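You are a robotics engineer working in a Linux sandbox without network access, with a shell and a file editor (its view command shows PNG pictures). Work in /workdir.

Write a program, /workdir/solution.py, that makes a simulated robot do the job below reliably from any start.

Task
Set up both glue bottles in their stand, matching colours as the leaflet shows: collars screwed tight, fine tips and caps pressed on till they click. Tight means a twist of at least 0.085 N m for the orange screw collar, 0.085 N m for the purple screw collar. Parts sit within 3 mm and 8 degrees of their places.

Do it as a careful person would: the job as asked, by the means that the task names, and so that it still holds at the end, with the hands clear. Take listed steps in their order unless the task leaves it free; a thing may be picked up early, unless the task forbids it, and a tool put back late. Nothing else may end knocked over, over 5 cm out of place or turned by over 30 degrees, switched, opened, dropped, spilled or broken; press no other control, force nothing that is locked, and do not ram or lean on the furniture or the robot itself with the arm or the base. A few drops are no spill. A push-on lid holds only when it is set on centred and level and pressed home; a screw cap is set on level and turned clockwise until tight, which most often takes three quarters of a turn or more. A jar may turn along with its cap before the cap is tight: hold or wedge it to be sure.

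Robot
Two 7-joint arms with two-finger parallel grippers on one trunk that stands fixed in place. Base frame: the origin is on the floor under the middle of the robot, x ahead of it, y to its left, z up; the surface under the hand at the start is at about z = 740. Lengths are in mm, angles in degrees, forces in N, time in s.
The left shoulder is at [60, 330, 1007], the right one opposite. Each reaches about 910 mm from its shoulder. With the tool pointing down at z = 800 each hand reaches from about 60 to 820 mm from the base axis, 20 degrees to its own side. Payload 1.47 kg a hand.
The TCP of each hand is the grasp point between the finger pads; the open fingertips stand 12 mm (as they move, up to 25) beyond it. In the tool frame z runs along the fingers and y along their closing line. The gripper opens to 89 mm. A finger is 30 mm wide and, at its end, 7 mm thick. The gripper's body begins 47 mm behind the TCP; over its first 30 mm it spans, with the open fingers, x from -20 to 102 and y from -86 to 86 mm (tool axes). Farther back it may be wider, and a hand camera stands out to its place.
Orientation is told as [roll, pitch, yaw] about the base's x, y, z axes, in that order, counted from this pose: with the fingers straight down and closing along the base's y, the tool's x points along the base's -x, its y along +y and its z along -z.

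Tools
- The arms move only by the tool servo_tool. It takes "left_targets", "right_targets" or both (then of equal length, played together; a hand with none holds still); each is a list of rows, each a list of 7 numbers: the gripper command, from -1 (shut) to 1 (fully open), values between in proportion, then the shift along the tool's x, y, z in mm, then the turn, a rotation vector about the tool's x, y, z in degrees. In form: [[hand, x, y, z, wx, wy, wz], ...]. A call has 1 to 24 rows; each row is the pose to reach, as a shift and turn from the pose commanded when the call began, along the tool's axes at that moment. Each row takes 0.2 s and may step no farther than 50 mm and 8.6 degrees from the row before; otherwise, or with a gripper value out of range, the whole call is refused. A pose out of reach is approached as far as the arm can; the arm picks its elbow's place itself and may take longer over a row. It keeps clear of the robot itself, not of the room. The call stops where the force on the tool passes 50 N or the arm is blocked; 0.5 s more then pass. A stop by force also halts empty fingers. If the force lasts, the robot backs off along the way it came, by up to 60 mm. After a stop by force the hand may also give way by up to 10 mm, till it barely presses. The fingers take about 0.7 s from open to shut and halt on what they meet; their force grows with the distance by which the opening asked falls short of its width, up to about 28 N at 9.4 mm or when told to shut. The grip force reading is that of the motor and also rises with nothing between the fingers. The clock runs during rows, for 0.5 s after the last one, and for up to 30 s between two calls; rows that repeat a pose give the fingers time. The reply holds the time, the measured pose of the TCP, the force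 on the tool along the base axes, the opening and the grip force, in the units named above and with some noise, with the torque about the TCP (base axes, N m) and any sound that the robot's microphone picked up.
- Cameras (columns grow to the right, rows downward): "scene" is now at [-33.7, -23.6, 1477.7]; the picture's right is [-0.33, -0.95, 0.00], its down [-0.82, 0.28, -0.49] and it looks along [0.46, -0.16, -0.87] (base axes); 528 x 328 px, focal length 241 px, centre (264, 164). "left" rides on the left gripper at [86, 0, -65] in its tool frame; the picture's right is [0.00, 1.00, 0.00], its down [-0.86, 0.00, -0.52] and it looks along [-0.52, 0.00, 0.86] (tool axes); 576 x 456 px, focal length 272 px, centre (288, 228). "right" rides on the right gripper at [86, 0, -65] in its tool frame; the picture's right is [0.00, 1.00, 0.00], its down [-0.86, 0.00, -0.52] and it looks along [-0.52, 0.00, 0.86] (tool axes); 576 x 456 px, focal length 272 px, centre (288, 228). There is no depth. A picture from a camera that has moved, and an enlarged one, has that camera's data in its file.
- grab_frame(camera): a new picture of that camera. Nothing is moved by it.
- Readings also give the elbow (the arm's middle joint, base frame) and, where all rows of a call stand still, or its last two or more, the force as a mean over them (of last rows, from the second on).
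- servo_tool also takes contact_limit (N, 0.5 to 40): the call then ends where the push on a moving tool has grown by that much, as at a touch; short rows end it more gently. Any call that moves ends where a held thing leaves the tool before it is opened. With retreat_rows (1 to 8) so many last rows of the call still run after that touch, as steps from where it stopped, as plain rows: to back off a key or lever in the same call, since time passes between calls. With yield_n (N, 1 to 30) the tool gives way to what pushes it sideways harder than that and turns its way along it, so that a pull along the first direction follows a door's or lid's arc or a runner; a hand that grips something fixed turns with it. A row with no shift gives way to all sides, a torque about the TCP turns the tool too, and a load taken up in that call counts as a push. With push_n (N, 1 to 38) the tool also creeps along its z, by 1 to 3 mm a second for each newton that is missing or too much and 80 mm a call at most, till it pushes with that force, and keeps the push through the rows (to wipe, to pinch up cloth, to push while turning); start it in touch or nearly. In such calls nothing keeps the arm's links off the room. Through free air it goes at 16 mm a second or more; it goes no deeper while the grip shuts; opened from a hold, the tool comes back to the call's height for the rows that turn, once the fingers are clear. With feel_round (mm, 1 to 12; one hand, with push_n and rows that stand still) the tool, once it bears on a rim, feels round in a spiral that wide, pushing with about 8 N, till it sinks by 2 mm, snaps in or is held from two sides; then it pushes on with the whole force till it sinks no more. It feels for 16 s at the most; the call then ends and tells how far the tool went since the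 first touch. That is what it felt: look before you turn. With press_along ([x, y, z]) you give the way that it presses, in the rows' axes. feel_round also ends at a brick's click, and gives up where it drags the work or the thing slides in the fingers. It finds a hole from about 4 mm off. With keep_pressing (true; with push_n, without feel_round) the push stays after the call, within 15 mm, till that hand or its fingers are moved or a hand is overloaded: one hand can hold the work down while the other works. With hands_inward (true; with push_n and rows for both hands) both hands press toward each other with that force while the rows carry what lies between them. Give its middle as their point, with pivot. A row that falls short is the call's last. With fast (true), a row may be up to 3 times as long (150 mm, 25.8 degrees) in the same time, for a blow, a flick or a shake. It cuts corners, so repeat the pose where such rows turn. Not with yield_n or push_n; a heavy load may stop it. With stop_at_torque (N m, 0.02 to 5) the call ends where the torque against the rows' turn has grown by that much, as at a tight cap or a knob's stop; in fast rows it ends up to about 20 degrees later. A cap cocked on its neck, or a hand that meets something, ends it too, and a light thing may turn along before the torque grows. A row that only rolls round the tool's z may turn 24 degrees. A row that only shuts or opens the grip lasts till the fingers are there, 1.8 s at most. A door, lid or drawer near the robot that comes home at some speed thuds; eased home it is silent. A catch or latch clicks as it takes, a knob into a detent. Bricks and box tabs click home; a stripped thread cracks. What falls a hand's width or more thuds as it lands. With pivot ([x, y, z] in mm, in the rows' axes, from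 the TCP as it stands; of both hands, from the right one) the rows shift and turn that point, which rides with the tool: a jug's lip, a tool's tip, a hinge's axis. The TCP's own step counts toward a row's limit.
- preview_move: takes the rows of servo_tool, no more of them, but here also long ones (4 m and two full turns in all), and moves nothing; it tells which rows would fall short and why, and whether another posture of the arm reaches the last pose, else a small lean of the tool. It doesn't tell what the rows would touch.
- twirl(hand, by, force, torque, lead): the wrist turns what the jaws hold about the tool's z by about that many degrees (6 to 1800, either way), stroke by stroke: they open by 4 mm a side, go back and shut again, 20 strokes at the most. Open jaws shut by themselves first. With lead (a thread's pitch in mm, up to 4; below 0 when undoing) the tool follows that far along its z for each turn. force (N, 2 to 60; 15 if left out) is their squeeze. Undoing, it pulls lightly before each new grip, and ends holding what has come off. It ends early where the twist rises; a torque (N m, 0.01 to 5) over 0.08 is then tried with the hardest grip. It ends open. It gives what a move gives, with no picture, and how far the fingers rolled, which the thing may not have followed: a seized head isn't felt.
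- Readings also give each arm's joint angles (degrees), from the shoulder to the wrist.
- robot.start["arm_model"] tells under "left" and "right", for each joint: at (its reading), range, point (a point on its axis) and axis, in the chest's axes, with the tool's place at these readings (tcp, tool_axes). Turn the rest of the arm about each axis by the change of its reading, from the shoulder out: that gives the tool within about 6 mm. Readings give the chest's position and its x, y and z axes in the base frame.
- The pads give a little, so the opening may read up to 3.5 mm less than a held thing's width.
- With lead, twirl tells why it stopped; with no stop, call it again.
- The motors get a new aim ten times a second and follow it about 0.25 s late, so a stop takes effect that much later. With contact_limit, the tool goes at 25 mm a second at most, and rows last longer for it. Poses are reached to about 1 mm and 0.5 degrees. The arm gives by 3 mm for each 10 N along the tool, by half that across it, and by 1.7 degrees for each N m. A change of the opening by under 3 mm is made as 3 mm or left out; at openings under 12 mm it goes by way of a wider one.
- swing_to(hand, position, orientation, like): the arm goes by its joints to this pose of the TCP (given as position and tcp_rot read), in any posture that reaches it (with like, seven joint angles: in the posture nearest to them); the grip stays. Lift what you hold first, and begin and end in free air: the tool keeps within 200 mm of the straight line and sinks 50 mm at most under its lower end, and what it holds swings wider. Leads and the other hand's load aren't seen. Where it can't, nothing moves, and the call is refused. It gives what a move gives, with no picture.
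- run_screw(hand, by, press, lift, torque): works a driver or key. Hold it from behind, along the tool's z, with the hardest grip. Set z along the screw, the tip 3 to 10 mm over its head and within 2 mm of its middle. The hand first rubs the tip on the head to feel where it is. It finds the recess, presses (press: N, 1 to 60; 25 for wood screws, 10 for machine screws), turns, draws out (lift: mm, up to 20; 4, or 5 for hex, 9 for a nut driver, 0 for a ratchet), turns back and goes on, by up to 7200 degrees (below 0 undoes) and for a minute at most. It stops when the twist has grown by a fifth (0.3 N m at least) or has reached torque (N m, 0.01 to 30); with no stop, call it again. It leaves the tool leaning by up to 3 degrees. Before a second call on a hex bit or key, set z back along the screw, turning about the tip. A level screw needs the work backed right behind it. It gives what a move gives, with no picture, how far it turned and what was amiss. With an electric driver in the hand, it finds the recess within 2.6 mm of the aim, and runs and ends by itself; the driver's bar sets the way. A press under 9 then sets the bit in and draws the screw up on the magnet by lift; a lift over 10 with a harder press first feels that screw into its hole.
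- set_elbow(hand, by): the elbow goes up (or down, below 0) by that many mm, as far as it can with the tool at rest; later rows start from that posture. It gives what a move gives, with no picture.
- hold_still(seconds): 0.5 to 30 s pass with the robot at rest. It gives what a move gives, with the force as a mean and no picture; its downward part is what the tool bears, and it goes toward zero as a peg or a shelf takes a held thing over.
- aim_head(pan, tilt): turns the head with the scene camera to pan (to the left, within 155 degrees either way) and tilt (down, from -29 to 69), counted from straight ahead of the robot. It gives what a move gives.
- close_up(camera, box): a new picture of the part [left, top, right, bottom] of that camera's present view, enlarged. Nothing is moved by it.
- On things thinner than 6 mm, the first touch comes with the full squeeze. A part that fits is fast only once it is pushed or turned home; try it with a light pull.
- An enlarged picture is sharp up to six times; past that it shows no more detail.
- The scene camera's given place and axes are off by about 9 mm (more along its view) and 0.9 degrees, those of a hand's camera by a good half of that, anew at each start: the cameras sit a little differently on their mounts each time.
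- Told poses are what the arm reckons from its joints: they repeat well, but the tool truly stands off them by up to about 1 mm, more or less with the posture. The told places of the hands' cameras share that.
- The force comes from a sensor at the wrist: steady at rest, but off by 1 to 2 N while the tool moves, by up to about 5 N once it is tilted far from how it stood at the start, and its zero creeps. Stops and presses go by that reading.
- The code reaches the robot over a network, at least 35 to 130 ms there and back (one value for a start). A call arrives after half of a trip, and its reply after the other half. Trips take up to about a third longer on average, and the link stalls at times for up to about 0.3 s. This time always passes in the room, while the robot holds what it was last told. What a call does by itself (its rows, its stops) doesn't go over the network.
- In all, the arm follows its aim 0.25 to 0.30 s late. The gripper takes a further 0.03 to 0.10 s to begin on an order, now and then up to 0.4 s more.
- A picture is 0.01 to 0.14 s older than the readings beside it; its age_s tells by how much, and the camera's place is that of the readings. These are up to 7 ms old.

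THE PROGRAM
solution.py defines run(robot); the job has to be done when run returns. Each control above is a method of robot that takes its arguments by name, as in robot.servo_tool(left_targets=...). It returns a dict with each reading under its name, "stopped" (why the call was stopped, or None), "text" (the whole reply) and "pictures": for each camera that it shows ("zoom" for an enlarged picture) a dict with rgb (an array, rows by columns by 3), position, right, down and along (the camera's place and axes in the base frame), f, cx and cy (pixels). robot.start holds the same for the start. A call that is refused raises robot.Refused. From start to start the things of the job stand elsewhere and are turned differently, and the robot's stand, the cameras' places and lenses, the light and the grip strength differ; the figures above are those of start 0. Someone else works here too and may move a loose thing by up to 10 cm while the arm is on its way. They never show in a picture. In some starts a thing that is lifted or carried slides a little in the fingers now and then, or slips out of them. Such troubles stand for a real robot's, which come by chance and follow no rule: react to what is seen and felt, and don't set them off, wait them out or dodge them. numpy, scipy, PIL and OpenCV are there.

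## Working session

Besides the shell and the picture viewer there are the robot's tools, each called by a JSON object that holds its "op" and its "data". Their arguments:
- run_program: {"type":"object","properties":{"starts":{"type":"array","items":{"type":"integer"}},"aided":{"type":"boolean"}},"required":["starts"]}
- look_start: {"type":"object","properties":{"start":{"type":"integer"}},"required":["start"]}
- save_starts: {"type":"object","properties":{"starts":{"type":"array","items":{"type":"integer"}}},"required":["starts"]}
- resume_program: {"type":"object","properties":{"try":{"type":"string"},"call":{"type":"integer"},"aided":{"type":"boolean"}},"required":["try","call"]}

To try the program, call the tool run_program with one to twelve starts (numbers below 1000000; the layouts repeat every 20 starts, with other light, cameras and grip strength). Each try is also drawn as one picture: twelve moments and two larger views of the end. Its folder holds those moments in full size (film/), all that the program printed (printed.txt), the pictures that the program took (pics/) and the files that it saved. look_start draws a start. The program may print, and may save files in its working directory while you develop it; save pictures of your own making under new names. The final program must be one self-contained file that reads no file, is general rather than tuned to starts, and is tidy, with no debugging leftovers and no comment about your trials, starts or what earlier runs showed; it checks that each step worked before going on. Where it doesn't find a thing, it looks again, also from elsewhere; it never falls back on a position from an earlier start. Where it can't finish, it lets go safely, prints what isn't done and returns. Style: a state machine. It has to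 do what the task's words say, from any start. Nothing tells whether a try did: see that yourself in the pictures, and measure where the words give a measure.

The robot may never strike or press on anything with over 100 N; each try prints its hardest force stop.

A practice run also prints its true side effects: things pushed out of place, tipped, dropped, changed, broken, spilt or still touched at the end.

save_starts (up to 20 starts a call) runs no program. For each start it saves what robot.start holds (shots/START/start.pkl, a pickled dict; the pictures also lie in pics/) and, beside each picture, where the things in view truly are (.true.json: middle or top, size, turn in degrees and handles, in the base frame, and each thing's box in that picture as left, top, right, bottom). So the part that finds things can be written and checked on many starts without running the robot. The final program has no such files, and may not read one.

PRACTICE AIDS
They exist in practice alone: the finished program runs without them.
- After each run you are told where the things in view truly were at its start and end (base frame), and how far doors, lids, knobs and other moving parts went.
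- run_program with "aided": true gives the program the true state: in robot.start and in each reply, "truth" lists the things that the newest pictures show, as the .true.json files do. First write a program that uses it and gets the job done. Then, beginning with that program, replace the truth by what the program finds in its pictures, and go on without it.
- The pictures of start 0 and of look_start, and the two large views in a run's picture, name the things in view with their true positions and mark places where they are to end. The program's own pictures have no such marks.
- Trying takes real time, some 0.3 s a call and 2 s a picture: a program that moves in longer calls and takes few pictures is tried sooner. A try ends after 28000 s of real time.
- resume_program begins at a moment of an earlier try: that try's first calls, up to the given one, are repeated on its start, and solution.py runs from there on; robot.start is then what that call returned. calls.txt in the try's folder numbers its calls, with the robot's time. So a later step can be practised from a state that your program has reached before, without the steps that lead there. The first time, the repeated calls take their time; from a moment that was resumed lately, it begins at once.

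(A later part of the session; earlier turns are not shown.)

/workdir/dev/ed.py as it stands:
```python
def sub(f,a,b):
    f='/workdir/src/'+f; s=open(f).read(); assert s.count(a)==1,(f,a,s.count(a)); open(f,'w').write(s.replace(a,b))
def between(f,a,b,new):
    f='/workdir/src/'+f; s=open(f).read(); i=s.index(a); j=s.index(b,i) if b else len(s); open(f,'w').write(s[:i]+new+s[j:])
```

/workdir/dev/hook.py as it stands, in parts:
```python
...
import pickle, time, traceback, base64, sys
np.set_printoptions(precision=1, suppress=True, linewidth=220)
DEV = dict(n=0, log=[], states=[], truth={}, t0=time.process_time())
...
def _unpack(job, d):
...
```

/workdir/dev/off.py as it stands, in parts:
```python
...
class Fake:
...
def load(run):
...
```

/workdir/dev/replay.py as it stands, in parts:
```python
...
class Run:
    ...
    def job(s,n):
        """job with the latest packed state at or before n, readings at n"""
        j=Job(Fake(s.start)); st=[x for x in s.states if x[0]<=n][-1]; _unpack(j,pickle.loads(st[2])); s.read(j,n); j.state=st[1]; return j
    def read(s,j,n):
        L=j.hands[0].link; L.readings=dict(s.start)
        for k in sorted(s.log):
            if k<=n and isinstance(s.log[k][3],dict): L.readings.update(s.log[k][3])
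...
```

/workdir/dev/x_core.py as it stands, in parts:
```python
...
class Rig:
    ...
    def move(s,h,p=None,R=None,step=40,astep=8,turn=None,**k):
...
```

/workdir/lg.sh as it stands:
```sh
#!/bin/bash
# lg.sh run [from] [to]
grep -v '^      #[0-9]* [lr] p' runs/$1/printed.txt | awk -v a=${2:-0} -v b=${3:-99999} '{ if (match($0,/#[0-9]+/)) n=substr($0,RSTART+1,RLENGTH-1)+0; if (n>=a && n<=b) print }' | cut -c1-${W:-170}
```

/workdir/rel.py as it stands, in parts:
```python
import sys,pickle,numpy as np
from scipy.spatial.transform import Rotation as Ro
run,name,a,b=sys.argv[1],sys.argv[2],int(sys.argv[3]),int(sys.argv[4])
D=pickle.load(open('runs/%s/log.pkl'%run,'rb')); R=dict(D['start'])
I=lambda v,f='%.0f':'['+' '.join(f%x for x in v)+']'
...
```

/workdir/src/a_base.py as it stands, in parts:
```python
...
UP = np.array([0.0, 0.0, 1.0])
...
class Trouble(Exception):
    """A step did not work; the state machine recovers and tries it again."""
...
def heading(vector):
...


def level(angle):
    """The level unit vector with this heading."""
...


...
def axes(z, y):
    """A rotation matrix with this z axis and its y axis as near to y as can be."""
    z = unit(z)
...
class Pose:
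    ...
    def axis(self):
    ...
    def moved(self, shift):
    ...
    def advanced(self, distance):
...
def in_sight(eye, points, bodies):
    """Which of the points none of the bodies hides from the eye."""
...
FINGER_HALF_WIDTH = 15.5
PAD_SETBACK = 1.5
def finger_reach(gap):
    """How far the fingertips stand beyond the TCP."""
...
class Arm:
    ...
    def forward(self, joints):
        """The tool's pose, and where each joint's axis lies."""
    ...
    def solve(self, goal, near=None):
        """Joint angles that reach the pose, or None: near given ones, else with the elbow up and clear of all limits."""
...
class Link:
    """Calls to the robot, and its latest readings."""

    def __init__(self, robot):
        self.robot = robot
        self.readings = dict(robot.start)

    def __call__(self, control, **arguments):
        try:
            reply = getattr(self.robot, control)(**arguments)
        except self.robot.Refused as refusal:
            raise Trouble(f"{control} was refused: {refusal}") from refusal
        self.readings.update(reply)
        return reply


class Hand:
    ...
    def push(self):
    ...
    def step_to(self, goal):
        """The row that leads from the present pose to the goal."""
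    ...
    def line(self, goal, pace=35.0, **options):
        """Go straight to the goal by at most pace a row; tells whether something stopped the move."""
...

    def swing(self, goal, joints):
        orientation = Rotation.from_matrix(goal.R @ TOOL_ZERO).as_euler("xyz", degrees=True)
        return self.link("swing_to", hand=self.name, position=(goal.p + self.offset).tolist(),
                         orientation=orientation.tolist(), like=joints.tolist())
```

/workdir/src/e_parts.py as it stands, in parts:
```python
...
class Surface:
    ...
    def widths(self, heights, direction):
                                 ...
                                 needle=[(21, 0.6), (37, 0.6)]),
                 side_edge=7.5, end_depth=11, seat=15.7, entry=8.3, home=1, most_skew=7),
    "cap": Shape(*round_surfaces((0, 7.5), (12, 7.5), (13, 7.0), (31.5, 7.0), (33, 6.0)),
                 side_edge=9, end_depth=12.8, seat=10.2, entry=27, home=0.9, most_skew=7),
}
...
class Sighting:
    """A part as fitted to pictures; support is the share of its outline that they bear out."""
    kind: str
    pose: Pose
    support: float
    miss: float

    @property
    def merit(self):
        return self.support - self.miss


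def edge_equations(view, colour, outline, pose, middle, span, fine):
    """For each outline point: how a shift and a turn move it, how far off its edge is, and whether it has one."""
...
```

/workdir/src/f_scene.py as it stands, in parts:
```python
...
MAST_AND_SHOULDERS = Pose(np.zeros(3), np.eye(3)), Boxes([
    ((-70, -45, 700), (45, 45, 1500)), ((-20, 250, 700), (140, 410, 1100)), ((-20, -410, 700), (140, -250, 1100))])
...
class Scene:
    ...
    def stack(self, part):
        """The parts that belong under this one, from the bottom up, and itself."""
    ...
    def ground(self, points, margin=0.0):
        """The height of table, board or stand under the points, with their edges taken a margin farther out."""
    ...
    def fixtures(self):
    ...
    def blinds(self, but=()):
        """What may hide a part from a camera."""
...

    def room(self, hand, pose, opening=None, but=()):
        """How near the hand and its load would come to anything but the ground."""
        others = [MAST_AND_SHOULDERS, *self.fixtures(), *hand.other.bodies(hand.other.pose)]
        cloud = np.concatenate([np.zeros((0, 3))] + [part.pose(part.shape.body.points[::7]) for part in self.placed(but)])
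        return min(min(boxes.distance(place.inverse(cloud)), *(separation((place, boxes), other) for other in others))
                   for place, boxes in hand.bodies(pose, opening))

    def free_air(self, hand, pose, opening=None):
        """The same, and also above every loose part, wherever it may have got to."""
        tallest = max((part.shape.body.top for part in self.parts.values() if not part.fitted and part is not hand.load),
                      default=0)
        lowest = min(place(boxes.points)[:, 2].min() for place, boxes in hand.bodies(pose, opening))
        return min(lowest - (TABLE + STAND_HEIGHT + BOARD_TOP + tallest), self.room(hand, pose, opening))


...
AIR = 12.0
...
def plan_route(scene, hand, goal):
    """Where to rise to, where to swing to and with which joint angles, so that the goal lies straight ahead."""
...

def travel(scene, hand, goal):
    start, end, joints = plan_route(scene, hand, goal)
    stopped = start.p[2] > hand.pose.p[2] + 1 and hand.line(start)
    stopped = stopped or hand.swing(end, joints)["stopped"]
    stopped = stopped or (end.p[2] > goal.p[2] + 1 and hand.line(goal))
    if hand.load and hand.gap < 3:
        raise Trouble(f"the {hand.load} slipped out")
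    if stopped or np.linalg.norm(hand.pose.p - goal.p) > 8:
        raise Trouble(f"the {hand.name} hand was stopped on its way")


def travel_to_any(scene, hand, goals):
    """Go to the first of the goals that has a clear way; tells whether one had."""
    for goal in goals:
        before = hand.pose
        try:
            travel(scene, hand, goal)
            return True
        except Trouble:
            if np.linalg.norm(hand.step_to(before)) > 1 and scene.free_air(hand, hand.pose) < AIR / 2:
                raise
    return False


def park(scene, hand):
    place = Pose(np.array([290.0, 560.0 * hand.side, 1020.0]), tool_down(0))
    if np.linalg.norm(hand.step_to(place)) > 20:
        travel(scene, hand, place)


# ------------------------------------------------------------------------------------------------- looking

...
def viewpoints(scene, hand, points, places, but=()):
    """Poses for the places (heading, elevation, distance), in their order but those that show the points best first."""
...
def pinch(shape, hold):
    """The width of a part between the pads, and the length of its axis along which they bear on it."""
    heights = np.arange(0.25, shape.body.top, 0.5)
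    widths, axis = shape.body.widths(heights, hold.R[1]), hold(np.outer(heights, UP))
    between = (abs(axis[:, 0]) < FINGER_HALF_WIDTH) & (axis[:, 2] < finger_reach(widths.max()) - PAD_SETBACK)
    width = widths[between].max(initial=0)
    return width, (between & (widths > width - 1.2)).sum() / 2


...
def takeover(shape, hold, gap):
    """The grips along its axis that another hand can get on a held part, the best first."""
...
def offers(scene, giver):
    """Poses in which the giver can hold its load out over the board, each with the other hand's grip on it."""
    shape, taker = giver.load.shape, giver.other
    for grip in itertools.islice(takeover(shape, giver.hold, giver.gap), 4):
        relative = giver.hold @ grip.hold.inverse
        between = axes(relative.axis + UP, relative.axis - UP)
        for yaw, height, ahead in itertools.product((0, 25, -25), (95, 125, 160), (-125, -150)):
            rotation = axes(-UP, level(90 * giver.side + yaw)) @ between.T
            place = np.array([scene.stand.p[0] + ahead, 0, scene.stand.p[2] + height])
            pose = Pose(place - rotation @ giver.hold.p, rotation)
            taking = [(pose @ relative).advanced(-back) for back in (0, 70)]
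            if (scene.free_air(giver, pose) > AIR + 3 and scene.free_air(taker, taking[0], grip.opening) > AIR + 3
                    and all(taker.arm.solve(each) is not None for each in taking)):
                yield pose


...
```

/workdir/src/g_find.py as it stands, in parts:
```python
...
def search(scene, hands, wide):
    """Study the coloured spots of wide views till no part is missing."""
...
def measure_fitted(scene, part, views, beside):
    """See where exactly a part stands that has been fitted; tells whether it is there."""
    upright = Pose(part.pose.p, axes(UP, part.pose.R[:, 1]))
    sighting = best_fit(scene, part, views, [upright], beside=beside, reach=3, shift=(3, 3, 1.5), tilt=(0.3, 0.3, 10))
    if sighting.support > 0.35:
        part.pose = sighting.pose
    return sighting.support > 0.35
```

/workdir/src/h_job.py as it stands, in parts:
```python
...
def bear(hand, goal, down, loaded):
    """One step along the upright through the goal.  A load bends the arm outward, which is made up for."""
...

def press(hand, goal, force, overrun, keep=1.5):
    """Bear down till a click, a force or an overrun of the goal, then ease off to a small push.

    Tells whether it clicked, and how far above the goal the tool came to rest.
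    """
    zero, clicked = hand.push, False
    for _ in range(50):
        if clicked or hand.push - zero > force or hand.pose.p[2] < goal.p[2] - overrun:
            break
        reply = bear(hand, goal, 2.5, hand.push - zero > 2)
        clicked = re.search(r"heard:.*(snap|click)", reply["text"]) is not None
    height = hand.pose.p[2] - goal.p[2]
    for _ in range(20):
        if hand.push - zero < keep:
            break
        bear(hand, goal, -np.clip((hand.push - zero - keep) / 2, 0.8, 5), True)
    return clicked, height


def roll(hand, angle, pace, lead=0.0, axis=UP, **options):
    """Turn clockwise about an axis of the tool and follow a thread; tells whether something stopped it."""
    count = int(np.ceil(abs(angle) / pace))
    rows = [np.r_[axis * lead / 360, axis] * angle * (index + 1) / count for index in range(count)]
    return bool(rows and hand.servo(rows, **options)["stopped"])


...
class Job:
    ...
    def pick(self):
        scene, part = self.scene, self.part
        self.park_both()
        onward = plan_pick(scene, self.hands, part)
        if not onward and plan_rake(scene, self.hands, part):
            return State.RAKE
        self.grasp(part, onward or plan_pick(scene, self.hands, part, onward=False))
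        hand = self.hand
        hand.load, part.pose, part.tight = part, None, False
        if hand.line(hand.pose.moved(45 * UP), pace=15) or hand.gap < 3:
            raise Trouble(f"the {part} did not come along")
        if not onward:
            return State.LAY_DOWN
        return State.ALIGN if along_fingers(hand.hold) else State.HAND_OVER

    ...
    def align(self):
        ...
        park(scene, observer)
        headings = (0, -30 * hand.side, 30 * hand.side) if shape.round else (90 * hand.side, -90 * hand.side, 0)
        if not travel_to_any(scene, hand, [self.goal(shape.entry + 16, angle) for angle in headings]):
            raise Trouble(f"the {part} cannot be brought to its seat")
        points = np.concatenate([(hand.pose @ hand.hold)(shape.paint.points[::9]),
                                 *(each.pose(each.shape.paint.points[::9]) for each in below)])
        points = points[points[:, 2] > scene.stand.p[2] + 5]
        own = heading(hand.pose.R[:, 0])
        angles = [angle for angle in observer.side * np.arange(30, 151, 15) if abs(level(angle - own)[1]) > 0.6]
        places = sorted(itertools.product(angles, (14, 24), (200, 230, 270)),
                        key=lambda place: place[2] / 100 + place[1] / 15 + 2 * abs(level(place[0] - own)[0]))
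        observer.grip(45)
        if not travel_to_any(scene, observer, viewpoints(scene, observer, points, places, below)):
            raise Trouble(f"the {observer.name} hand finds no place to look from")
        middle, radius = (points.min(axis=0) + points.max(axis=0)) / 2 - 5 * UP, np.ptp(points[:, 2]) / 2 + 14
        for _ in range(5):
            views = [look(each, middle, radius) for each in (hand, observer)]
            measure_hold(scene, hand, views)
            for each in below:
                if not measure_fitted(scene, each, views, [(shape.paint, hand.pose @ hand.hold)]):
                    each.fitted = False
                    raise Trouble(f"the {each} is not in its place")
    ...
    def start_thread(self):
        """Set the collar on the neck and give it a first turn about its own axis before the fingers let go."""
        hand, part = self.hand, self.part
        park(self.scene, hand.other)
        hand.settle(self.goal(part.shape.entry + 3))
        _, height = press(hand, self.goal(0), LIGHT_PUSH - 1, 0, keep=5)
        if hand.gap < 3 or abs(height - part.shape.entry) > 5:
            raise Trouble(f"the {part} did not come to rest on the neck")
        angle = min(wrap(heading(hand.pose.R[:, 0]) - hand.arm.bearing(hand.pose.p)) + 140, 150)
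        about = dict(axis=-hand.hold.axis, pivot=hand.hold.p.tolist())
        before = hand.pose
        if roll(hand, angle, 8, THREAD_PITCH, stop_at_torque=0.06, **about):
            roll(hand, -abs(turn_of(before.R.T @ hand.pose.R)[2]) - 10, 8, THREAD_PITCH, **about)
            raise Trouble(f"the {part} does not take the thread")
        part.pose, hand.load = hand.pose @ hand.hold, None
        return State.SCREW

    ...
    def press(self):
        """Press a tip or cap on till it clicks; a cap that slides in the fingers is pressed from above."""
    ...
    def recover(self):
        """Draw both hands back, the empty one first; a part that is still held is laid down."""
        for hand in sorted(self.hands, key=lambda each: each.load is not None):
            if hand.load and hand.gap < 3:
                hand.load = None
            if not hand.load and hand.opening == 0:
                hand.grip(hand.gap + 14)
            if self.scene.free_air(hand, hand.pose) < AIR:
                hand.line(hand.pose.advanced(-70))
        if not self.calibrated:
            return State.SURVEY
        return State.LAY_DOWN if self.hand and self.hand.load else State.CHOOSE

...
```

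```bash
cd /workdir && cat > t9.py <<'EOF'
exec(open('dev/off.py').read()); exec(open('dev/replay.py').read())
for name,n in (('027_start5',669),('027_start7',576),('027_start17',430),('027_start19',617)):
    r=Run(name); st=[x for x in r.states if x[0]==n and x[1]=='HAND_OVER'][0]; j=Job(Fake(r.start)); _unpack(j,pickle.loads(st[2])); r.read(j,n)
    giver=j.hand; scene=j.scene
    shape, taker = giver.load.shape, giver.other
    print(name,giver.name,giver.hold.axis,scene.stand.p,giver.arm.limits.tolist())
    for grip in itertools.islice(takeover(shape, giver.hold, giver.gap), 2):
        relative = giver.hold @ grip.hold.inverse
        between = axes(relative.axis + UP, relative.axis - UP)
        for yaw, height, ahead in itertools.product((0, 25, -25), (125,), (-125,)):
            rotation = axes(-UP, level(90 * giver.side + yaw)) @ between.T
            place = np.array([scene.stand.p[0] + ahead, 0, scene.stand.p[2] + height])
            pose = Pose(place - rotation @ giver.hold.p, rotation)
            taking = [(pose @ relative).advanced(-back) for back in (0, 70)]
            print('  ',yaw,'air %.0f %.0f'%(scene.free_air(giver, pose),scene.free_air(taker, taking[0], grip.opening)),'cam',pose.R[:,0],taking[0].R[:,0],giver.arm.solve(pose),[taker.arm.solve(each) is not None for each in taking])
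EOF
python t9.py
```

```text
027_start5 right [-1.  0.  0.] [529.95 129.96 777.04] [[-175.0, 175.0], [-116.0, 118.0], [-175.0, 175.0], [20.0, 181.0], [-175.0, 175.0], [0.0, 178.0], [-175.0, 175.0]]
   0 air 40 9 cam [-0.   -0.71 -0.71] [ 0.   -0.71  0.71] [ 30.31  -4.72   0.   141.48  69.85  40.58  65.4 ] [True, True]
   25 air 40 2 cam [ 0.3  -0.64 -0.71] [ 0.3  -0.64  0.71] [ 23.85   6.62   0.   126.47  53.38  61.8   55.96] [True, True]
   -25 air 40 2 cam [-0.3  -0.64 -0.71] [-0.3  -0.64  0.71] [ 44.55  -9.69   0.   147.65  94.28  14.35  70.85] [True, True]
   0 air 40 11 cam [-0.   -0.71 -0.71] [-0.    0.71 -0.71] [ 30.31  -4.72   0.   141.48  69.85  40.58  65.4 ] [True, True]
   25 air 40 3 cam [ 0.3  -0.64 -0.71] [-0.3   0.64 -0.71] [ 23.85   6.62   0.   126.47  53.38  61.8   55.96] [True, True]
   -25 air 40 2 cam [-0.3  -0.64 -0.71] [ 0.3   0.64 -0.71] [ 44.55  -9.69   0.   147.65  94.28  14.35  70.85] [True, True]
027_start7 right [-1. -0. -0.] [430.33 130.29 777.34] [[-175.0, 175.0], [-116.0, 118.0], [-175.0, 175.0], [20.0, 181.0], [-175.0, 175.0], [0.0, 178.0], [-175.0, 175.0]]
   0 air 40 0 cam [ 0.   -0.71 -0.71] [ 0.   -0.71  0.71] [ 41.71 -21.51   0.   158.11  74.57  33.13  69.79] [True, True]
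   25 air 40 0 cam [ 0.3  -0.64 -0.71] [ 0.3  -0.64  0.71] [ 30.99  -9.24   0.   144.87  57.77  56.09  56.94] [False, False]
   -25 air 17 0 cam [-0.3  -0.64 -0.71] [-0.3  -0.64  0.71] None [True, True]
   0 air 40 0 cam [ 0.   -0.71 -0.71] [-0.    0.71 -0.71] [ 41.71 -21.51   0.   158.11  74.57  33.13  69.79] [True, True]
   25 air 40 0 cam [ 0.3  -0.64 -0.71] [-0.3   0.64 -0.71] [ 30.99  -9.24   0.   144.87  57.77  56.09  56.94] [False, False]
   -25 air 17 0 cam [-0.3  -0.64 -0.71] [ 0.3   0.64 -0.71] None [True, True]
027_start17 right [-1. -0. -0.] [579.94 -19.82 776.85] [[-175.0, 175.0], [-116.0, 118.0], [-175.0, 175.0], [20.0, 181.0], [-175.0, 175.0], [0.0, 178.0], [-175.0, 175.0]]
   0 air 40 0 cam [ 0.   -0.71 -0.71] [ 0.   -0.71  0.71] [ 25.91   3.     0.   132.76  66.8   43.75  65.17] [True, True]
   25 air 40 0 cam [ 0.3  -0.64 -0.71] [ 0.3  -0.64  0.71] [ 20.74  14.67   0.   116.02  51.02  65.08  56.49] [True, True]
   -25 air 40 0 cam [-0.3  -0.64 -0.71] [-0.3  -0.64  0.71] [ 38.13  -3.07   0.   141.    88.94  18.63  71.41] [True, True]
   0 air 40 0 cam [ 0.   -0.71 -0.71] [-0.    0.71 -0.71] [ 25.91   3.     0.   132.76  66.8   43.75  65.17] [True, True]
   25 air 40 0 cam [ 0.3  -0.64 -0.71] [-0.3   0.64 -0.71] [ 20.74  14.67   0.   116.02  51.02  65.08  56.49] [True, True]
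   -25 air 40 0 cam [-0.3  -0.64 -0.71] [ 0.3   0.64 -0.71] [ 38.13  -3.07   0.   141.    88.94  18.63  71.41] [True, True]
027_start19 left [ 1.   -0.   -0.01] [429.81 -19.57 776.98] [[-175.0, 175.0], [-116.0, 118.0], [-175.0, 175.0], [20.0, 181.0], [-175.0, 175.0], [0.0, 178.0], [-175.0, 175.0]]
   0 air 40 0 cam [-0.   -0.71  0.7 ] [-0.   -0.71 -0.7 ] [  42.21  -21.44    0.    157.93   74.47   32.81 -109.73] [True, True]
   25 air 20 9 cam [ 0.3  -0.64  0.7 ] [ 0.3  -0.64 -0.7 ] None [True, True]
   -25 air 40 0 cam [-0.3  -0.64  0.7 ] [-0.3  -0.64 -0.7 ] [  31.45   -9.43    0.    144.91   57.81   55.84 -122.67] [False, False]
   0 air 40 0 cam [-0.   -0.71  0.7 ] [-0.   -0.71 -0.7 ] [  42.21  -21.44    0.    157.93   74.47   32.81 -109.73] [True, True]
   25 air 20 9 cam [ 0.3  -0.64  0.7 ] [ 0.3  -0.64 -0.7 ] None [True, True]
   -25 air 40 0 cam [-0.3  -0.64  0.7 ] [-0.3  -0.64 -0.7 ] [  31.45   -9.43    0.    144.91   57.81   55.84 -122.67] [False, False]
```

```bash
cd /workdir && cat > t9.py <<'EOF'
exec(open('dev/off.py').read()); exec(open('dev/replay.py').read())
r=Run('027_start9'); j=r.job(145); j=r.job(144); r.read(j,145)
scene, part, hand, observer = j.scene, j.part, j.hand, j.hand.other
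print(hand.pose.p,heading(hand.pose.R[:,0]),scene.stand.p,scene.leaflet.p)
shape, below = part.shape, scene.stack(part)[-2:-1]
points = np.concatenate([(hand.pose @ hand.hold)(shape.paint.points[::9]), *(each.pose(each.shape.paint.points[::9]) for each in below)])
points = points[points[:, 2] > scene.stand.p[2] + 5]
bodies = scene.blinds(below) + hand.bodies(hand.pose)[:1]
middle = (points.min(axis=0) + points.max(axis=0)) / 2
for a in range(0,181,15):
    s=''
    for el,d in itertools.product((14,24),(200,230,270)):
        p=aim(middle,a,el,d); sh=in_sight((p@observer.mount).p,points,bodies).mean(); air=scene.free_air(observer,p)
        try: plan_route(scene,observer,p); ok='Y'
        except Trouble as t: ok='R' if 'reach' in str(t) else 'W'
        s+=' %.1f/%3.0f%s'%(sh,air,ok)
    print(a,s)
EOF
python t9.py
```

```text
[580.42 -10.29 854.97] -90.40000000000002 [580.1   29.87 777.28] [760.67   5.6  740.  ]
0  0.7/  0R 0.7/  0R 0.7/  0R 0.7/  3R 0.7/ 18R 0.7/  1R
15  0.7/  0R 0.7/  0R 0.7/  0R 0.6/  0R 0.6/ 16R 0.6/ 18R
30  0.7/  3R 0.7/  0R 0.7/  0R 0.6/  0R 0.6/ 17R 0.6/ 36R
45  0.7/ 13R 0.7/ 31R 0.7/ 11R 0.7/  0W 0.7/ 24R 0.7/ 40R
60  0.8/ 24Y 0.8/ 31Y 0.8/ 40Y 0.7/  0Y 0.7/ 20Y 0.7/ 40Y
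75  0.7/ 24Y 0.7/ 31Y 0.7/ 40Y 0.8/  7Y 0.8/ 26Y 0.7/ 40Y
90  0.6/ 24Y 0.6/ 31Y 0.6/ 40Y 0.9/ 17Y 0.9/ 34Y 0.8/ 40Y
105  0.7/ 24Y 0.7/ 31Y 0.7/ 40Y 0.8/  6Y 0.8/ 25Y 0.8/ 40Y
120  0.8/ 24Y 0.8/ 31Y 0.8/ 40Y 0.7/  0Y 0.7/ 20Y 0.7/ 40Y
135  0.7/ 13R 0.7/ 31R 0.7/ 40R 0.6/  0R 0.6/ 23R 0.6/ 40R
150  0.7/  3R 0.7/ 29R 0.7/ 40R 0.6/  0R 0.6/ 16R 0.6/ 40R
165  0.7/  3Y 0.7/ 28Y 0.7/ 40Y 0.6/  0Y 0.6/ 16Y 0.6/ 40Y
180  0.7/ 13Y 0.7/ 28Y 0.7/ 40Y 0.7/  4Y 0.7/ 18Y 0.7/ 40Y
```

```bash
cd /workdir && python rel.py 027_start4 "orange bottle" 93 101; W=150 ./lg.sh 027_start4 80 175 | grep -v measure_fitted;  for s in 0 2 3 14; do echo == $s; ./lg.sh 027_start$s | grep '^[A-Z_]*: \|RAKE\|SQUARE\|REGRIP'; done
```

```text
93 servo r t176.4 [592 -216 823] [0 -0 -12] g56.0/0 F[0 0 0] ('[-22.4 -1.2 61.3]', 73)
94 close r t176.4 [592 -216 823] [0 -0 -12] g56.0/0 F[0 0 0] ('[-22.4 -1.2 61.3]', 73)
95 servo r t177.6 [592 -215 807] [-0 0 -12] g56.0/0 F[0 0 0] ('[-22.6 -1.6 45.1]', 73)
96 servo r t180.0 [593 -216 774] [-0 -0 -12] g56.0/0 F[0 0 1] ('[-22.0 -1.8 12.3]', 73)
97 servo r t181.7 [593 -216 774] [-0 -0 -12] g42.0/28 F[0 0 1] ('[-23.1 -1.5 12.4]', 73)
98 servo r t183.2 [593 -216 819] [-0 -0 -12] g42.0/0 F[0 0 0] ('[-15.8 -1.2 58.4]', 93)
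99 servo r t183.9 [593 -216 826] [-0 -0 -12] g0.0/23 F[0 1 -0] ('[-10.0 -3.4 70.4]', 102)
100 servo r t185.0 [593 -216 826] [-0 -0 -12] g14.0/0 F[0 0 -0] ('[-10.1 -3.4 70.4]', 102)
101 servo r t186.9 [593 -216 895] [-0 -0 -12] g14.0/0 F[-0 0 0] ('[-9.8 -3.7 138.8]', 102)
    #80 recog purple cap sup 0.85 miss 0.15 c[423.7 153.7 756.3] tilt 90.4 hd -36 | err[-0.3  0.7  0.3] tilt 90 yaw 33.0
    #85 recog purple tip sup 0.95 miss 0.13 c[ 345.2 -224.   755.3] tilt 91.2 hd -58 | err[ 0.2  1.  -0.7] tilt 90 yaw -5.0
#85 t162 cpu11 FIND orange bottle None
    #89 recog orange bottle sup 0.91 miss 0.11 c[ 615.3 -221.1  762.1] tilt 73.3 hd -12 | err[1.3 0.9 0.1] tilt 73 yaw -102.0
#89 t168 cpu11 PICK orange bottle None
    #94 reach_for orange bottle sup 0.96 miss 0.09 c[ 615.7 -220.7  762.7] tilt 73.2 hd -12 | err[1.7 1.3 0.7] tilt 73 yaw -102.0
    #97 shut right gap 42.0 for 42.4
#98 t183 cpu11 HAND_OVER orange bottle right
      #99 stopped in row 1 (right hand): the held thing left the tool; the commanded pose is now the measured one []
HAND_OVER: the orange bottle slipped out
#99 t184 cpu11 RECOVER orange bottle right
#101 t187 cpu11 CHECK orange bottle right
    #106 check orange bottle sup 0.35 miss 0.37 c[488.3  18.5 787.2] tilt 15.4 hd 81 | err[-113.7  240.5   31.2] tilt 102 yaw -108.0
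#106 t197 cpu12 FIND orange bottle right
    #128 recog orange bottle sup 0.93 miss 0.08 c[ 602.2 -221.2  755.9] tilt 102.3 hd -19 | err[ 0.2  0.8 -0.1] tilt 102 yaw -108.0
    #132 recog orange bottle sup 0.93 miss 0.08 c[ 602.4 -221.3  755.9] tilt 102.1 hd -19 | err[ 0.4  0.7 -0.1] tilt 102 yaw -108.0
#132 t244 cpu14 PICK orange bottle right
    #137 reach_for orange bottle sup 0.95 miss 0.14 c[ 602.3 -221.2  756.2] tilt 102.2 hd -19 | err[0.3 0.8 0.2] tilt 102 yaw -108.0
    #143 shut right gap 41.6 for 42.5
#144 t263 cpu14 HAND_OVER orange bottle right
    #151 measure_hold orange bottle sup 0.84 miss 0.14 c[355.6  28.2 898.5] tilt 45.2 hd 90 | err[0.6 1.2 0.5] tilt 45 yaw -4.0
    #155 shut left gap 24.8 for 25.3
#157 t283 cpu14 ALIGN orange bottle left
    #165 measure_hold orange bottle sup 0.76 miss 0.20 c[479.2  20.5 830.1] tilt 0.4 hd 90 | err[ 0.2 -0.5 -0.9] tilt 0 yaw 89.0
    #169 measure_hold orange bottle sup 0.73 miss 0.21 c[480.5  21.4 821.8] tilt 0.4 hd 90 | err[ 0.5  0.4 -0.2] tilt 0 yaw 89.0
#169 t298 cpu16 STAND_IN orange bottle left
== 0
HAND_OVER: there is no room to hand the orange tip over
#484 t756 cpu17 RAKE purple tip right
ALIGN: the purple tip cannot be brought to its seat
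== 2
ALIGN: the orange tip cannot be brought to its seat
HAND_OVER: there is no room to hand the purple tip over
HAND_OVER: there is no room to hand the purple tip over
HAND_OVER: there is no room to hand the purple tip over
PICK: the orange cap is not where it was
== 3
HAND_OVER: there is no room to hand the purple tip over
LAY_DOWN: the purple tip slipped out
HAND_OVER: there is no room to hand the purple tip over
HAND_OVER: there is no room to hand the purple tip over
HAND_OVER: there is no room to hand the purple tip over
== 14
PICK: the orange collar is not where it was
ALIGN: the orange tip cannot be brought to its seat
```

```bash
cd /workdir && for s in 0 2; do n=$(./lg.sh 027_start$s | grep -B3 'cannot be brought' | grep -o '^#[0-9]*' | tail -1 | tr -d '#'); echo == $s $n; W=150 ./lg.sh 027_start$s $((n-25)) $((n+25)) | grep -v measure_fitted; done
```

```text
== 0 524
    #500 recog purple tip sup 0.90 miss 0.17 c[232.9  43.  746.9] tilt 88.7 hd -117 | err[-0.1  0.  -0.1] tilt 90 yaw 152.0
#500 t776 cpu18 PICK purple tip left
    #505 reach_for purple tip sup 1.00 miss 0.11 c[233.1  42.9 747.4] tilt 88.9 hd -118 | err[ 0.1 -0.1  0.4] tilt 90 yaw 152.0
    #511 shut left gap 12.8 for 13.5
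#512 t794 cpu18 HAND_OVER purple tip left
    #518 measure_hold purple tip sup 0.83 miss 0.19 c[310.9 -11.  951.5] tilt 39.3 hd 31 | err[-0.1 -1.  -0.5] tilt 39 yaw -168.0
    #522 shut right gap 1.2 for 1.2
#524 t808 cpu18 ALIGN purple tip right
ALIGN: the purple tip cannot be brought to its seat
#532 t822 cpu19 RECOVER purple tip right
#533 t823 cpu19 CHECK purple tip right
    #538 check purple tip sup 0.25 miss 0.38 c[ 431.5 -110.7  846.1] tilt 7.9 hd 90 | err[-54.5 -29.7  92.1] tilt 102 yaw 159.0
#538 t828 cpu19 FIND purple tip right
== 2 436
    #415 reach_for orange tip sup 1.00 miss 0.06 c[321.8 329.3 755.7] tilt 90.4 hd -164 | err[-0.2  0.3 -0.3] tilt 90 yaw -74.0
    #420 shut right gap 12.7 for 13.5
#421 t673 cpu17 HAND_OVER orange tip right
    #427 measure_hold orange tip sup 0.84 miss 0.19 c[304.4  11.  951.4] tilt 38.7 hd -174 | err[-0.6 -0.  -0.6] tilt 39 yaw -110.0
    #434 shut left gap 1.2 for 1.2
#436 t693 cpu17 ALIGN orange tip left
ALIGN: the orange tip cannot be brought to its seat
#442 t704 cpu17 RECOVER orange tip left
#443 t706 cpu17 CHECK orange tip left
    #448 check orange tip sup 0.18 miss 0.46 c[430.9 112.8 852.4] tilt 1.5 hd 90 | err[-158.1   43.8  107.4] tilt 102 yaw 24.0
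#448 t711 cpu18 FIND orange tip left
```

```bash
cd /workdir && cat > pp.py <<'EOF'
import sys,pickle,glob,numpy as np
kind=sys.argv[2]
for d in sorted(glob.glob('runs/%s*'%sys.argv[1])):
    try: D=pickle.load(open(d+'/log.pkl','rb'))
    except Exception: continue
    L={e[0]:e for e in D['log']}; S=D['states']; seen=set()
    for (n,st,b),(m,_,_) in zip(S,S[1:]):
        p=pickle.loads(b)
        if st=='PRESS' and p['part'][1]==kind and p['part'] not in seen:
            seen.add(p['part']); h=p['hand']; H=p['hands'][h=='right']; s=''; z0=None
            for k in range(n+1,m+1):
                r=L[k][3]; F=r[h+'_ft_force'][2]; z=r[h+'_position'][2]
                t=[x for x in r.get('truth',[]) if x['name'].startswith(p['part'][0]) and kind in x['name']]
                if z0 is None and F>1.5: z0=z
                if z0 is not None: s+=' %.1f:%.0f%s'%(z-z0,F,'(%d)'%(t[0]['centre'][2]%100) if t and (k%3==0 or 'heard' in r['text']) else '')
                if 'heard' in r['text']: s+='*'; break
            print(d[-7:],p['part'][0][0],h[0],'tips@%.1f'%(H['hold'][0][2]-25),s[:150])
EOF
python pp.py 027 tip
```

```text
_start0 o r tips@11.8  0.0:2(62) -0.8:4 -1.2:7 -1.7:10(60) -2.1:12 -2.5:17 -2.8:20(59) -3.8:21 -4.0:24 -6.6:25(58) -7.6:26 -8.0:30 -11.6:28(54)*
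_start0 p l tips@10.3  0.0:4 -0.7:6 -1.3:8(61) -1.6:11 -1.8:14 -2.2:16(60) -2.5:19 -3.4:22 -3.8:24(58) -4.4:26 -4.8:29 -8.4:27(54)*
start12 o r tips@11.9  0.0:2 -0.5:5(61) -1.2:7 -1.6:10 -1.9:12(60) -2.2:16 -2.3:18 -3.3:20(59) -3.4:22 -4.4:23 -5.4:25(58) -6.6:27 -10.5:25(54)*
start12 p r tips@11.9  0.0:3 -0.6:5 -1.1:7(60) -1.6:10 -1.8:12 -2.8:15(59) -3.3:17 -3.9:20 -8.0:18(54)*
start14 o r tips@11.6  0.0:3(62) -0.8:5 -1.3:7 -1.7:9(60) -2.0:12 -2.2:14 -2.5:16(60) -3.7:19 -3.8:21 -4.2:24(58) -5.2:26 -6.5:27 -6.8:29(57) -10.5:29(54)*
start14 p r tips@13.4  0.0:3(62) -0.6:6 -1.1:8 -1.4:11(60) -1.6:14 -1.9:16 -2.8:18(59) -3.2:21 -3.7:24 -4.6:26(58) -9.9:21(54)*
start16 o r tips@11.4  0.0:3(62) -0.9:5 -1.3:9 -1.7:12(60) -2.5:14 -2.9:17 -3.3:18(58) -4.0:21 -8.1:18(54)*
start16 p r tips@11.1  0.0:4(62) -0.8:5 -1.3:8 -1.4:11(60) -1.8:14 -2.8:16 -3.2:19(58) -3.9:21 -7.7:18(54)*
start17 p r tips@11.2  0.0:4 -1.0:5 -1.3:8(60) -1.7:11 -2.9:13 -3.4:16(58) -3.8:18 -7.6:15(54)*
start19 o r tips@10.7  0.0:3 -0.7:5 -1.2:8(60) -1.7:11 -2.6:13 -2.9:15(58) -3.8:18 -7.3:16(54)*
start19 p l tips@11.7  0.0:2 -0.5:5(62) -1.2:7 -1.7:10 -1.9:12(60) -2.2:15 -2.5:19 -3.5:19(59) -3.7:22 -4.2:24 -5.5:26(58) -6.0:28 -9.8:2(54)*
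_start2 o l tips@11.4  0.0:3(62) -0.7:6 -1.6:8 -1.7:12(60) -1.9:15 -2.3:19 -3.4:20(58) -4.1:24 -5.4:26 -6.1:29(57) -9.6:27(54)*
_start2 p l tips@10.9  0.0:2(61) -0.9:4 -1.4:9 -1.6:10(60) -3.0:14 -3.6:16 -7.4:13(54)*
_start3 o r tips@11.9  0.0:3(61) -0.5:5 -0.8:8 -1.4:10(60) -2.3:13 -2.8:15 -3.2:17(58) -6.8:15(54)*
_start3 p r tips@11.7  0.0:3 -0.9:5 -1.2:10(60) -1.7:13 -2.1:15 -2.9:17(59) -3.2:19 -4.2:22 -4.4:24(58) -8.8:21(54)*
_start4 o r tips@12.0  0.0:3 -0.4:5 -1.0:6(61) -1.4:11 -1.8:13 -2.1:16(60) -2.9:17 -3.3:21 -3.4:23(58) -5.0:25 -5.9:25 -9.8:23(54)*
_start4 p r tips@11.8  0.0:3(62) -0.8:5 -1.5:8 -1.9:12(60) -1.8:14 -2.8:16 -3.6:20(58) -4.1:22 -8.3:19(54)*
_start5 o l tips@11.1  0.0:3 -0.7:5 -1.1:8(61) -1.4:11 -1.8:16 -2.7:17(59) -3.1:20 -4.1:22 -4.6:24(58) -4.9:27 -8.8:24(54)*
_start5 p r tips@11.1  0.0:2 -0.8:4 -1.2:7(61) -1.5:9 -1.8:12 -2.1:15(60) -2.4:18 -3.4:18 -3.8:21(58) -4.6:23 -5.2:25 -5.6:28(57) -9.1:25(54)*
_start7 o l tips@10.7  0.0:2 -0.8:5 -1.5:10(60) -2.5:11 -3.1:13 -3.8:16(58) -7.3:15(54)*
_start9 o r tips@10.9  0.0:2(62) -0.5:5 -1.1:7 -1.5:9(60) -1.6:12 -2.0:15 -2.3:17(60) -3.4:18 -3.5:21 -3.9:24(58) -5.0:25 -5.2:26 -5.5:28(58) -9.4:27(54)*
```

```bash
cd /workdir && python pp.py 027 cap
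```

```text
_start0 o l tips@13.5  0.0:2 -0.2:6 -0.3:9(63) -0.5:13 -1.3:14(62)*
_start0 p r tips@12.9  0.0:3 -0.1:7(63) -0.2:10 -0.3:15 -0.4:18(63) -0.5:22 -1.7:23 -4.2:23(63) -6.1:24(62)*
start12 o r tips@13.1  0.0:3(63) -0.1:5 -0.2:9 -0.3:12(63) -0.3:14 -1.2:17(62)*
start12 p r tips@13.3  0.0:3(63) -0.1:6 -0.4:8 -0.5:12(63) -0.6:16 -0.7:17 -1.8:20(62)*
start14 o l tips@13.7  0.0:2 0.0:5 -0.1:7(63) -0.3:10 -0.3:12 -0.4:15(63) -1.4:18(62)*
start14 p r tips@13.3  0.0:2(64) -0.1:5 -0.1:9 -0.1:11(63) -0.1:13 -0.2:17 -0.2:19(63) -0.4:23 -1.6:23(62)*
start16 o l tips@11.8  0.0:4 -0.2:8 -0.4:11(63) -0.5:13 -1.5:16(62)*
start16 p r tips@12.3  0.0:4 -0.4:6 -0.6:8(63) -1.5:12(62)*
start17 p r tips@13.0  0.0:4(64) -0.1:6 -0.2:9 -0.3:11(63) -0.4:15 -0.4:18 -0.5:21(63) -1.5:22(62)*
start19 o r tips@12.9  0.0:3 -0.1:6(63) -0.2:10 -0.2:12 -0.4:15(63) -1.4:18(62)*
start19 p r tips@12.6  0.0:3(64) -0.1:7 -0.2:9 -0.4:14(63) -0.5:17 -1.4:19(62)*
_start2 o l tips@12.9  0.0:3(63) -0.2:5 -0.3:8 -1.4:12(62)*
_start2 p l tips@14.5  0.0:2 -0.1:5(63) -0.2:9 -0.3:13 -0.4:15(63) -0.5:18 -1.9:21(62)*
_start3 o l tips@20.0  0.0:2 -0.2:5(63) -0.3:9 -0.4:12 -1.4:15(62)*
_start3 p r tips@19.5  0.0:4 -0.2:8(63) -0.5:10 -1.5:12(62)*
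_start4 o l tips@17.0  0.0:3 -0.2:8 -0.2:9(63) -0.3:12 -0.5:16 -1.5:18(62)*
_start4 p r tips@13.6  0.0:2 -0.1:5(63) -0.2:8 -0.3:13 -1.0:14(62)*
_start5 o l tips@11.2  0.0:6 -0.1:9(63) -0.2:13 -1.1:15(62)*
_start5 p l tips@12.9  0.0:3 -0.1:5(63) -0.2:9 -0.3:11 -1.4:14(62)*
_start7 o r tips@18.4  0.0:3(63) -0.1:6 -0.1:7 -0.3:11(63) -0.4:13 -0.5:16 -1.8:18(62)*
_start9 o l tips@13.1  0.0:2(64) -0.1:6 -0.2:9 -0.3:12(63) -0.5:15 -1.6:16(62)*
```

```bash
cd /workdir && cat > /tmp/e.py <<'EOF'
exec(open('/workdir/dev/ed.py').read())
# no grip on the needle; deeper bite across wide parts
sub('f_scene.py','''    between = (abs(axis[:, 0]) < FINGER_HALF_WIDTH) & (axis[:, 2] < finger_reach(widths.max()) - PAD_SETBACK)
''','''    bite = PAD_SETBACK + 0.1 * widths.max() * abs(hold.axis[0])
    between = (abs(axis[:, 0]) < FINGER_HALF_WIDTH) & (axis[:, 2] < finger_reach(widths.max()) - bite) & (widths > 8)
''')
sub('f_scene.py','''    return width, (between & (widths > width - 1.2)).sum() / 2''','''    return width, (between & (widths > width - 1.2)).sum() / 2''')
# offers must not count the giver's present place against the taker
sub('f_scene.py','''    def room(self, hand, pose, opening=None, but=()):
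        """How near the hand and its load would come to anything but the ground."""
        others = [MAST_AND_SHOULDERS, *self.fixtures(), *hand.other.bodies(hand.other.pose)]
''','''    def room(self, hand, pose, opening=None, but=(), alone=False):
        """How near the hand and its load would come to anything but the ground (and if alone, the other hand)."""
        others = [MAST_AND_SHOULDERS, *self.fixtures(), *([] if alone else hand.other.bodies(hand.other.pose))]
''')
sub('f_scene.py','''    def free_air(self, hand, pose, opening=None):''','''    def free_air(self, hand, pose, opening=None, alone=False):''')
sub('f_scene.py','''+ tallest), self.room(hand, pose, opening))''','''+ tallest), self.room(hand, pose, opening, alone=alone))''')
sub('f_scene.py','''            if (scene.free_air(giver, pose) > AIR + 3 and scene.free_air(taker, taking[0], grip.opening) > AIR + 3
                    and all(taker.arm.solve(each) is not None for each in taking)):''','''            if (min(scene.free_air(giver, pose), scene.free_air(taker, taking[0], grip.opening, alone=True)) > AIR + 3
                    and all(taker.arm.solve(each) is not None for each in taking)):''')
sub('f_scene.py','(95, 125, 160), (-125, -150))','(95, 125, 160), (-125, -150, -95))')
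# long swings in two legs
between('f_scene.py','def travel(scene','def park(','''def travel(scene, hand, goal):
    """Rise, swing and descend.  A wide arc is swung in halves, or the arm would choose a way of its own."""
    start, end, joints = plan_route(scene, hand, goal)
    stopped = start.p[2] > hand.pose.p[2] + 1 and hand.line(start)
    halfway = (hand.joints + joints) / 2
    middle = hand.arm.forward(halfway)[0].moved(-hand.offset)
    if np.linalg.norm(middle.p - (start.p + end.p) / 2) > 120:
        stopped = stopped or hand.swing(middle, halfway)
    stopped = stopped or hand.swing(end, joints)
    stopped = stopped or (end.p[2] > goal.p[2] + 1 and hand.line(goal))
    if hand.has_dropped:
        raise Trouble(f"the {hand.load} slipped out")
    if stopped or np.linalg.norm(hand.pose.p - goal.p) > 8:
        raise Trouble(f"the {hand.name} hand was stopped on its way")


def travel_to_any(scene, hand, goals):
    """Go to the first of the goals that has a clear way; tells whether one had."""
    for goal in goals:
        before = hand.pose
        try:
            travel(scene, hand, goal)
            return True
        except Trouble:
            stuck = np.linalg.norm(hand.step_to(before)) > 1 and scene.free_air(hand, hand.pose) < AIR / 2
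            if stuck or hand.has_dropped:
                raise
    return False


''')
sub('a_base.py','''        return self.link("swing_to", hand=self.name, position=(goal.p + self.offset).tolist(),
                         orientation=orientation.tolist(), like=joints.tolist())''','''        return bool(self.link("swing_to", hand=self.name, position=(goal.p + self.offset).tolist(),
                              orientation=orientation.tolist(), like=joints.tolist())["stopped"])''')
sub('a_base.py','''    def swing(self, goal, joints):
''','''    def swing(self, goal, joints):
        """Go to the goal by the joints; tells whether something stopped the move."""
''')
sub('a_base.py','''    @property
    def joints(self):''','''    @property
    def has_dropped(self):
        return self.load is not None and self.gap < 3

    @property
    def joints(self):''')
sub('a_base.py','''        self.readings = dict(robot.start)
''','''        self.readings = dict(robot.start)
        self.clicks = 0
''')
sub('a_base.py','''        self.readings.update(reply)
''','''        self.readings.update(reply)
        self.clicks += re.search(r"heard:.*(snap|click)", reply["text"]) is not None
''')
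sub('a_base.py','"""Calls to the robot, and its latest readings."""','"""Calls to the robot, its latest readings and the clicks that it has heard."""')
between('h_job.py','def press(hand','def roll(','''def press(hand, goal, force, overrun, keep=1.5):
    """Bear down till a click, a force or an overrun of the goal, then ease off to a small push.

    Tells whether it clicked, and how far above the goal the tool came to rest.
    """
    zero, clicks = hand.push, hand.link.clicks
    for _ in range(50):
        if hand.link.clicks > clicks or hand.push - zero > force or hand.pose.p[2] < goal.p[2] - overrun:
            break
        bear(hand, goal, 2.5, hand.push - zero > 2)
    height = hand.pose.p[2] - goal.p[2]
    for _ in range(20):
        if hand.push - zero < keep:
            break
        bear(hand, goal, -np.clip((hand.push - zero - keep) / 2, 0.8, 5), True)
    return hand.link.clicks > clicks, height


''')
sub('h_job.py','if hand.line(hand.pose.moved(45 * UP), pace=15) or hand.gap < 3:','if hand.line(hand.pose.moved(45 * UP), pace=15) or hand.has_dropped:')
sub('h_job.py','if hand.gap < 3 or abs(height - part.shape.entry) > 5:','if hand.has_dropped or abs(height - part.shape.entry) > 5:')
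sub('h_job.py','''            if hand.load and hand.gap < 3:
''','''            if hand.has_dropped:
''')
sub('h_job.py','''        angles = [angle for angle in observer.side * np.arange(30, 151, 15) if abs(level(angle - own)[1]) > 0.6]
        places = sorted(itertools.product(angles, (14, 24), (200, 230, 270)),
                        key=lambda place: place[2] / 100 + place[1] / 15 + 2 * abs(level(place[0] - own)[0]))
        observer.grip(45)
        if not travel_to_any(scene, observer, viewpoints(scene, observer, points, places, below)):
''','''        places = sorted(itertools.product(observer.side * np.arange(30, 181, 15), (14, 24), (200, 230, 270)),
                        key=lambda place: place[2] / 100 + place[1] / 15 + 2 * abs(level(place[0] - own)[0]))
        across = [place for place in places if abs(level(place[0] - own)[1]) > 0.6]
        observer.grip(45)
        if not any(travel_to_any(scene, observer, viewpoints(scene, observer, points, each, below))
                   for each in (across, places)):
''')
sub('e_parts.py','entry=8.3, home=1,','entry=8.3, home=2,')
sub('e_parts.py','entry=27, home=0.9,','entry=27, home=2,')
sub('g_find.py','shift=(3, 3, 1.5), tilt=(0.3, 0.3, 10))','shift=(3, 3, 0.2), tilt=(0.3, 0.3, 10))')
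EOF
python /tmp/e.py && python - <<'EOF'
import re
s=open('/workdir/dev/hook.py').read()
s=s.replace("np.set_printoptions(precision=1","_out = open('dev.txt', 'w')\n_print = print\ndef print(*a, **k):\n    _print(*a, file=_out, flush=True)\n    if not str(a[0]).startswith((' ', '#', 'the ')):\n        _print(str(a[0])[:600])\nnp.set_printoptions(precision=1",1)
open('/workdir/dev/hook.py','w').write(s)
s=open('/workdir/lg.sh').read().replace("runs/$1/printed.txt","$(ls runs/$1/dev.txt runs/$1/printed.txt 2>/dev/null | head -1)")
open('/workdir/lg.sh','w').write(s)
EOF
cat t3.py; cat src/c_stand.py | sed -n '1,30p'
```

```text
exec(open('dev/off.py').read())
SC=pickle.load(open('dev/scenes.pkl','rb'))
def setpose(h,pose):
    q=h.arm.solve(pose); assert q is not None
    L=h.link.readings; L[h.name+'_position']=pose.p+h.offset; L[h.name+'_tcp_rot']=Rotation.from_matrix(pose.R@TOOL_ZERO).as_euler('xyz',degrees=True); L[h.name+'_joint angles']=q
def setgap(h,g): h.link.readings[h.name+'_finger_gap']=g; h.opening=g
def parked(h): setpose(h,Pose(np.array([290.,560*h.side,1020]),tool_down(0)))
def scene_of(r):
    H,V,T,st=calibrated(r); a,b,c=SC[r]
    sc=Scene(); sc.stand=Pose(*a); sc.leaflet=Pose(*b)
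    for k,p in sc.parts.items():
        if c[k]: p.pose=Pose(*c[k])
        else:
            t=[t for n,t in T.items() if n.startswith(p.colour) and p.kind in n and 'foam' not in n][0]
            R=turn(0,0,t['yaw']+90)@turn(0,t['tilt'],0); p.pose=Pose(np.array(t['centre'],float)-R@p.shape.body.middle,R)
    return sc,list(H.values())
if __name__=='__main__':
  for r in RUNS:
    sc,hands=scene_of(r); s=''; t0=time.time()
    for p in sc.parts.values():
        for h in hands: parked(h); setgap(h,89); h.load=None
        try:
            ch=plan_pick(sc,hands,p); go=True
            if not ch:
                rk=plan_rake(sc,hands,p)
                if rk:
                    s+=' | ##RAKE %s %s'%(rk[0].name[0],rk[2]); p.pose=p.pose.moved(rk[2]-5*unit(rk[2])); ch=plan_pick(sc,hands,p)
            if not ch: ch=plan_pick(sc,hands,p,False); go=False
            if not ch: raise Trouble('no grip')
            h,g=ch; tool=p.pose@g.hold.inverse
            room=sc.room(h,tool,g.opening,[p]); w,l=pinch(p.shape,g.hold)
            s+=' | %s%s %s%s ln%d r%d L%.0f'%(p.colour[0],p.kind[:2],h.name[0],'' if go else '!!RELAY',round(angle_between(tool.axis,-UP)),room,l)
            setgap(h,g.opening); plan_route(sc,h,tool.advanced(-50))
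            setgap(h,g.width); h.load=p; h.hold=g.hold; p.pose=None
            if not along_fingers(g.hold):
                s+=' a' if g.hold.axis[0]>0 else ''
                o=next(offers(sc,h),None)
                if o is None: s+=' !!NOOFFER'
        except Trouble as e: s+=' | !!%s %s'%(p,e)
        p.pose=sc.seat(p); p.fitted=True
    print(r[-7:],s,'%.0fs'%(time.time()-t0))


# ---------------------------------------------------------------------- the stand, and camera calibration

STAND_HEIGHT = 37.0
SOCKETS = {"orange": np.array([0, 40.0, 0]), "purple": np.array([0, -40.0, 0])}
RING_CORNER_CENTRE = np.array([4.0, 12.5])
RING_CORNER_RADIUS = 14.3
RING_WIDTH = 3.7


def ring_distance(points):
    """How far level points lie outside the outer edge of a ring round the origin."""
    beyond = abs(points[..., :2]) - RING_CORNER_CENTRE
    return np.linalg.norm(np.maximum(beyond, 0), axis=-1) + np.minimum(beyond.max(axis=-1), 0) - RING_CORNER_RADIUS


def ring_outline():
    """Points of a ring's outer edge, and the edge's direction there."""
    normals = np.array([level(angle) for angle in np.arange(7.5, 360, 15)])
    corners = np.sign(normals) * [*RING_CORNER_CENTRE, 0] + RING_CORNER_RADIUS * normals
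    sides = [(level(angle) * (reach + RING_CORNER_RADIUS) + level(angle + 90) * along, level(angle))
             for angle, reach, half in zip((0, 90, 180, 270), [*RING_CORNER_CENTRE] * 2, [*RING_CORNER_CENTRE[::-1]] * 2)
             for along in np.linspace(-half, half, int(half / 1.3))]
    points, normals = np.r_[corners, [s[0] for s in sides]], np.r_[normals, [s[1] for s in sides]]
    return points, np.cross(UP, normals)


def spot_stand(view, around, radius, turns):
    """The best match of the pair of rings at the height of a point: its strength and the stand's pose."""
```

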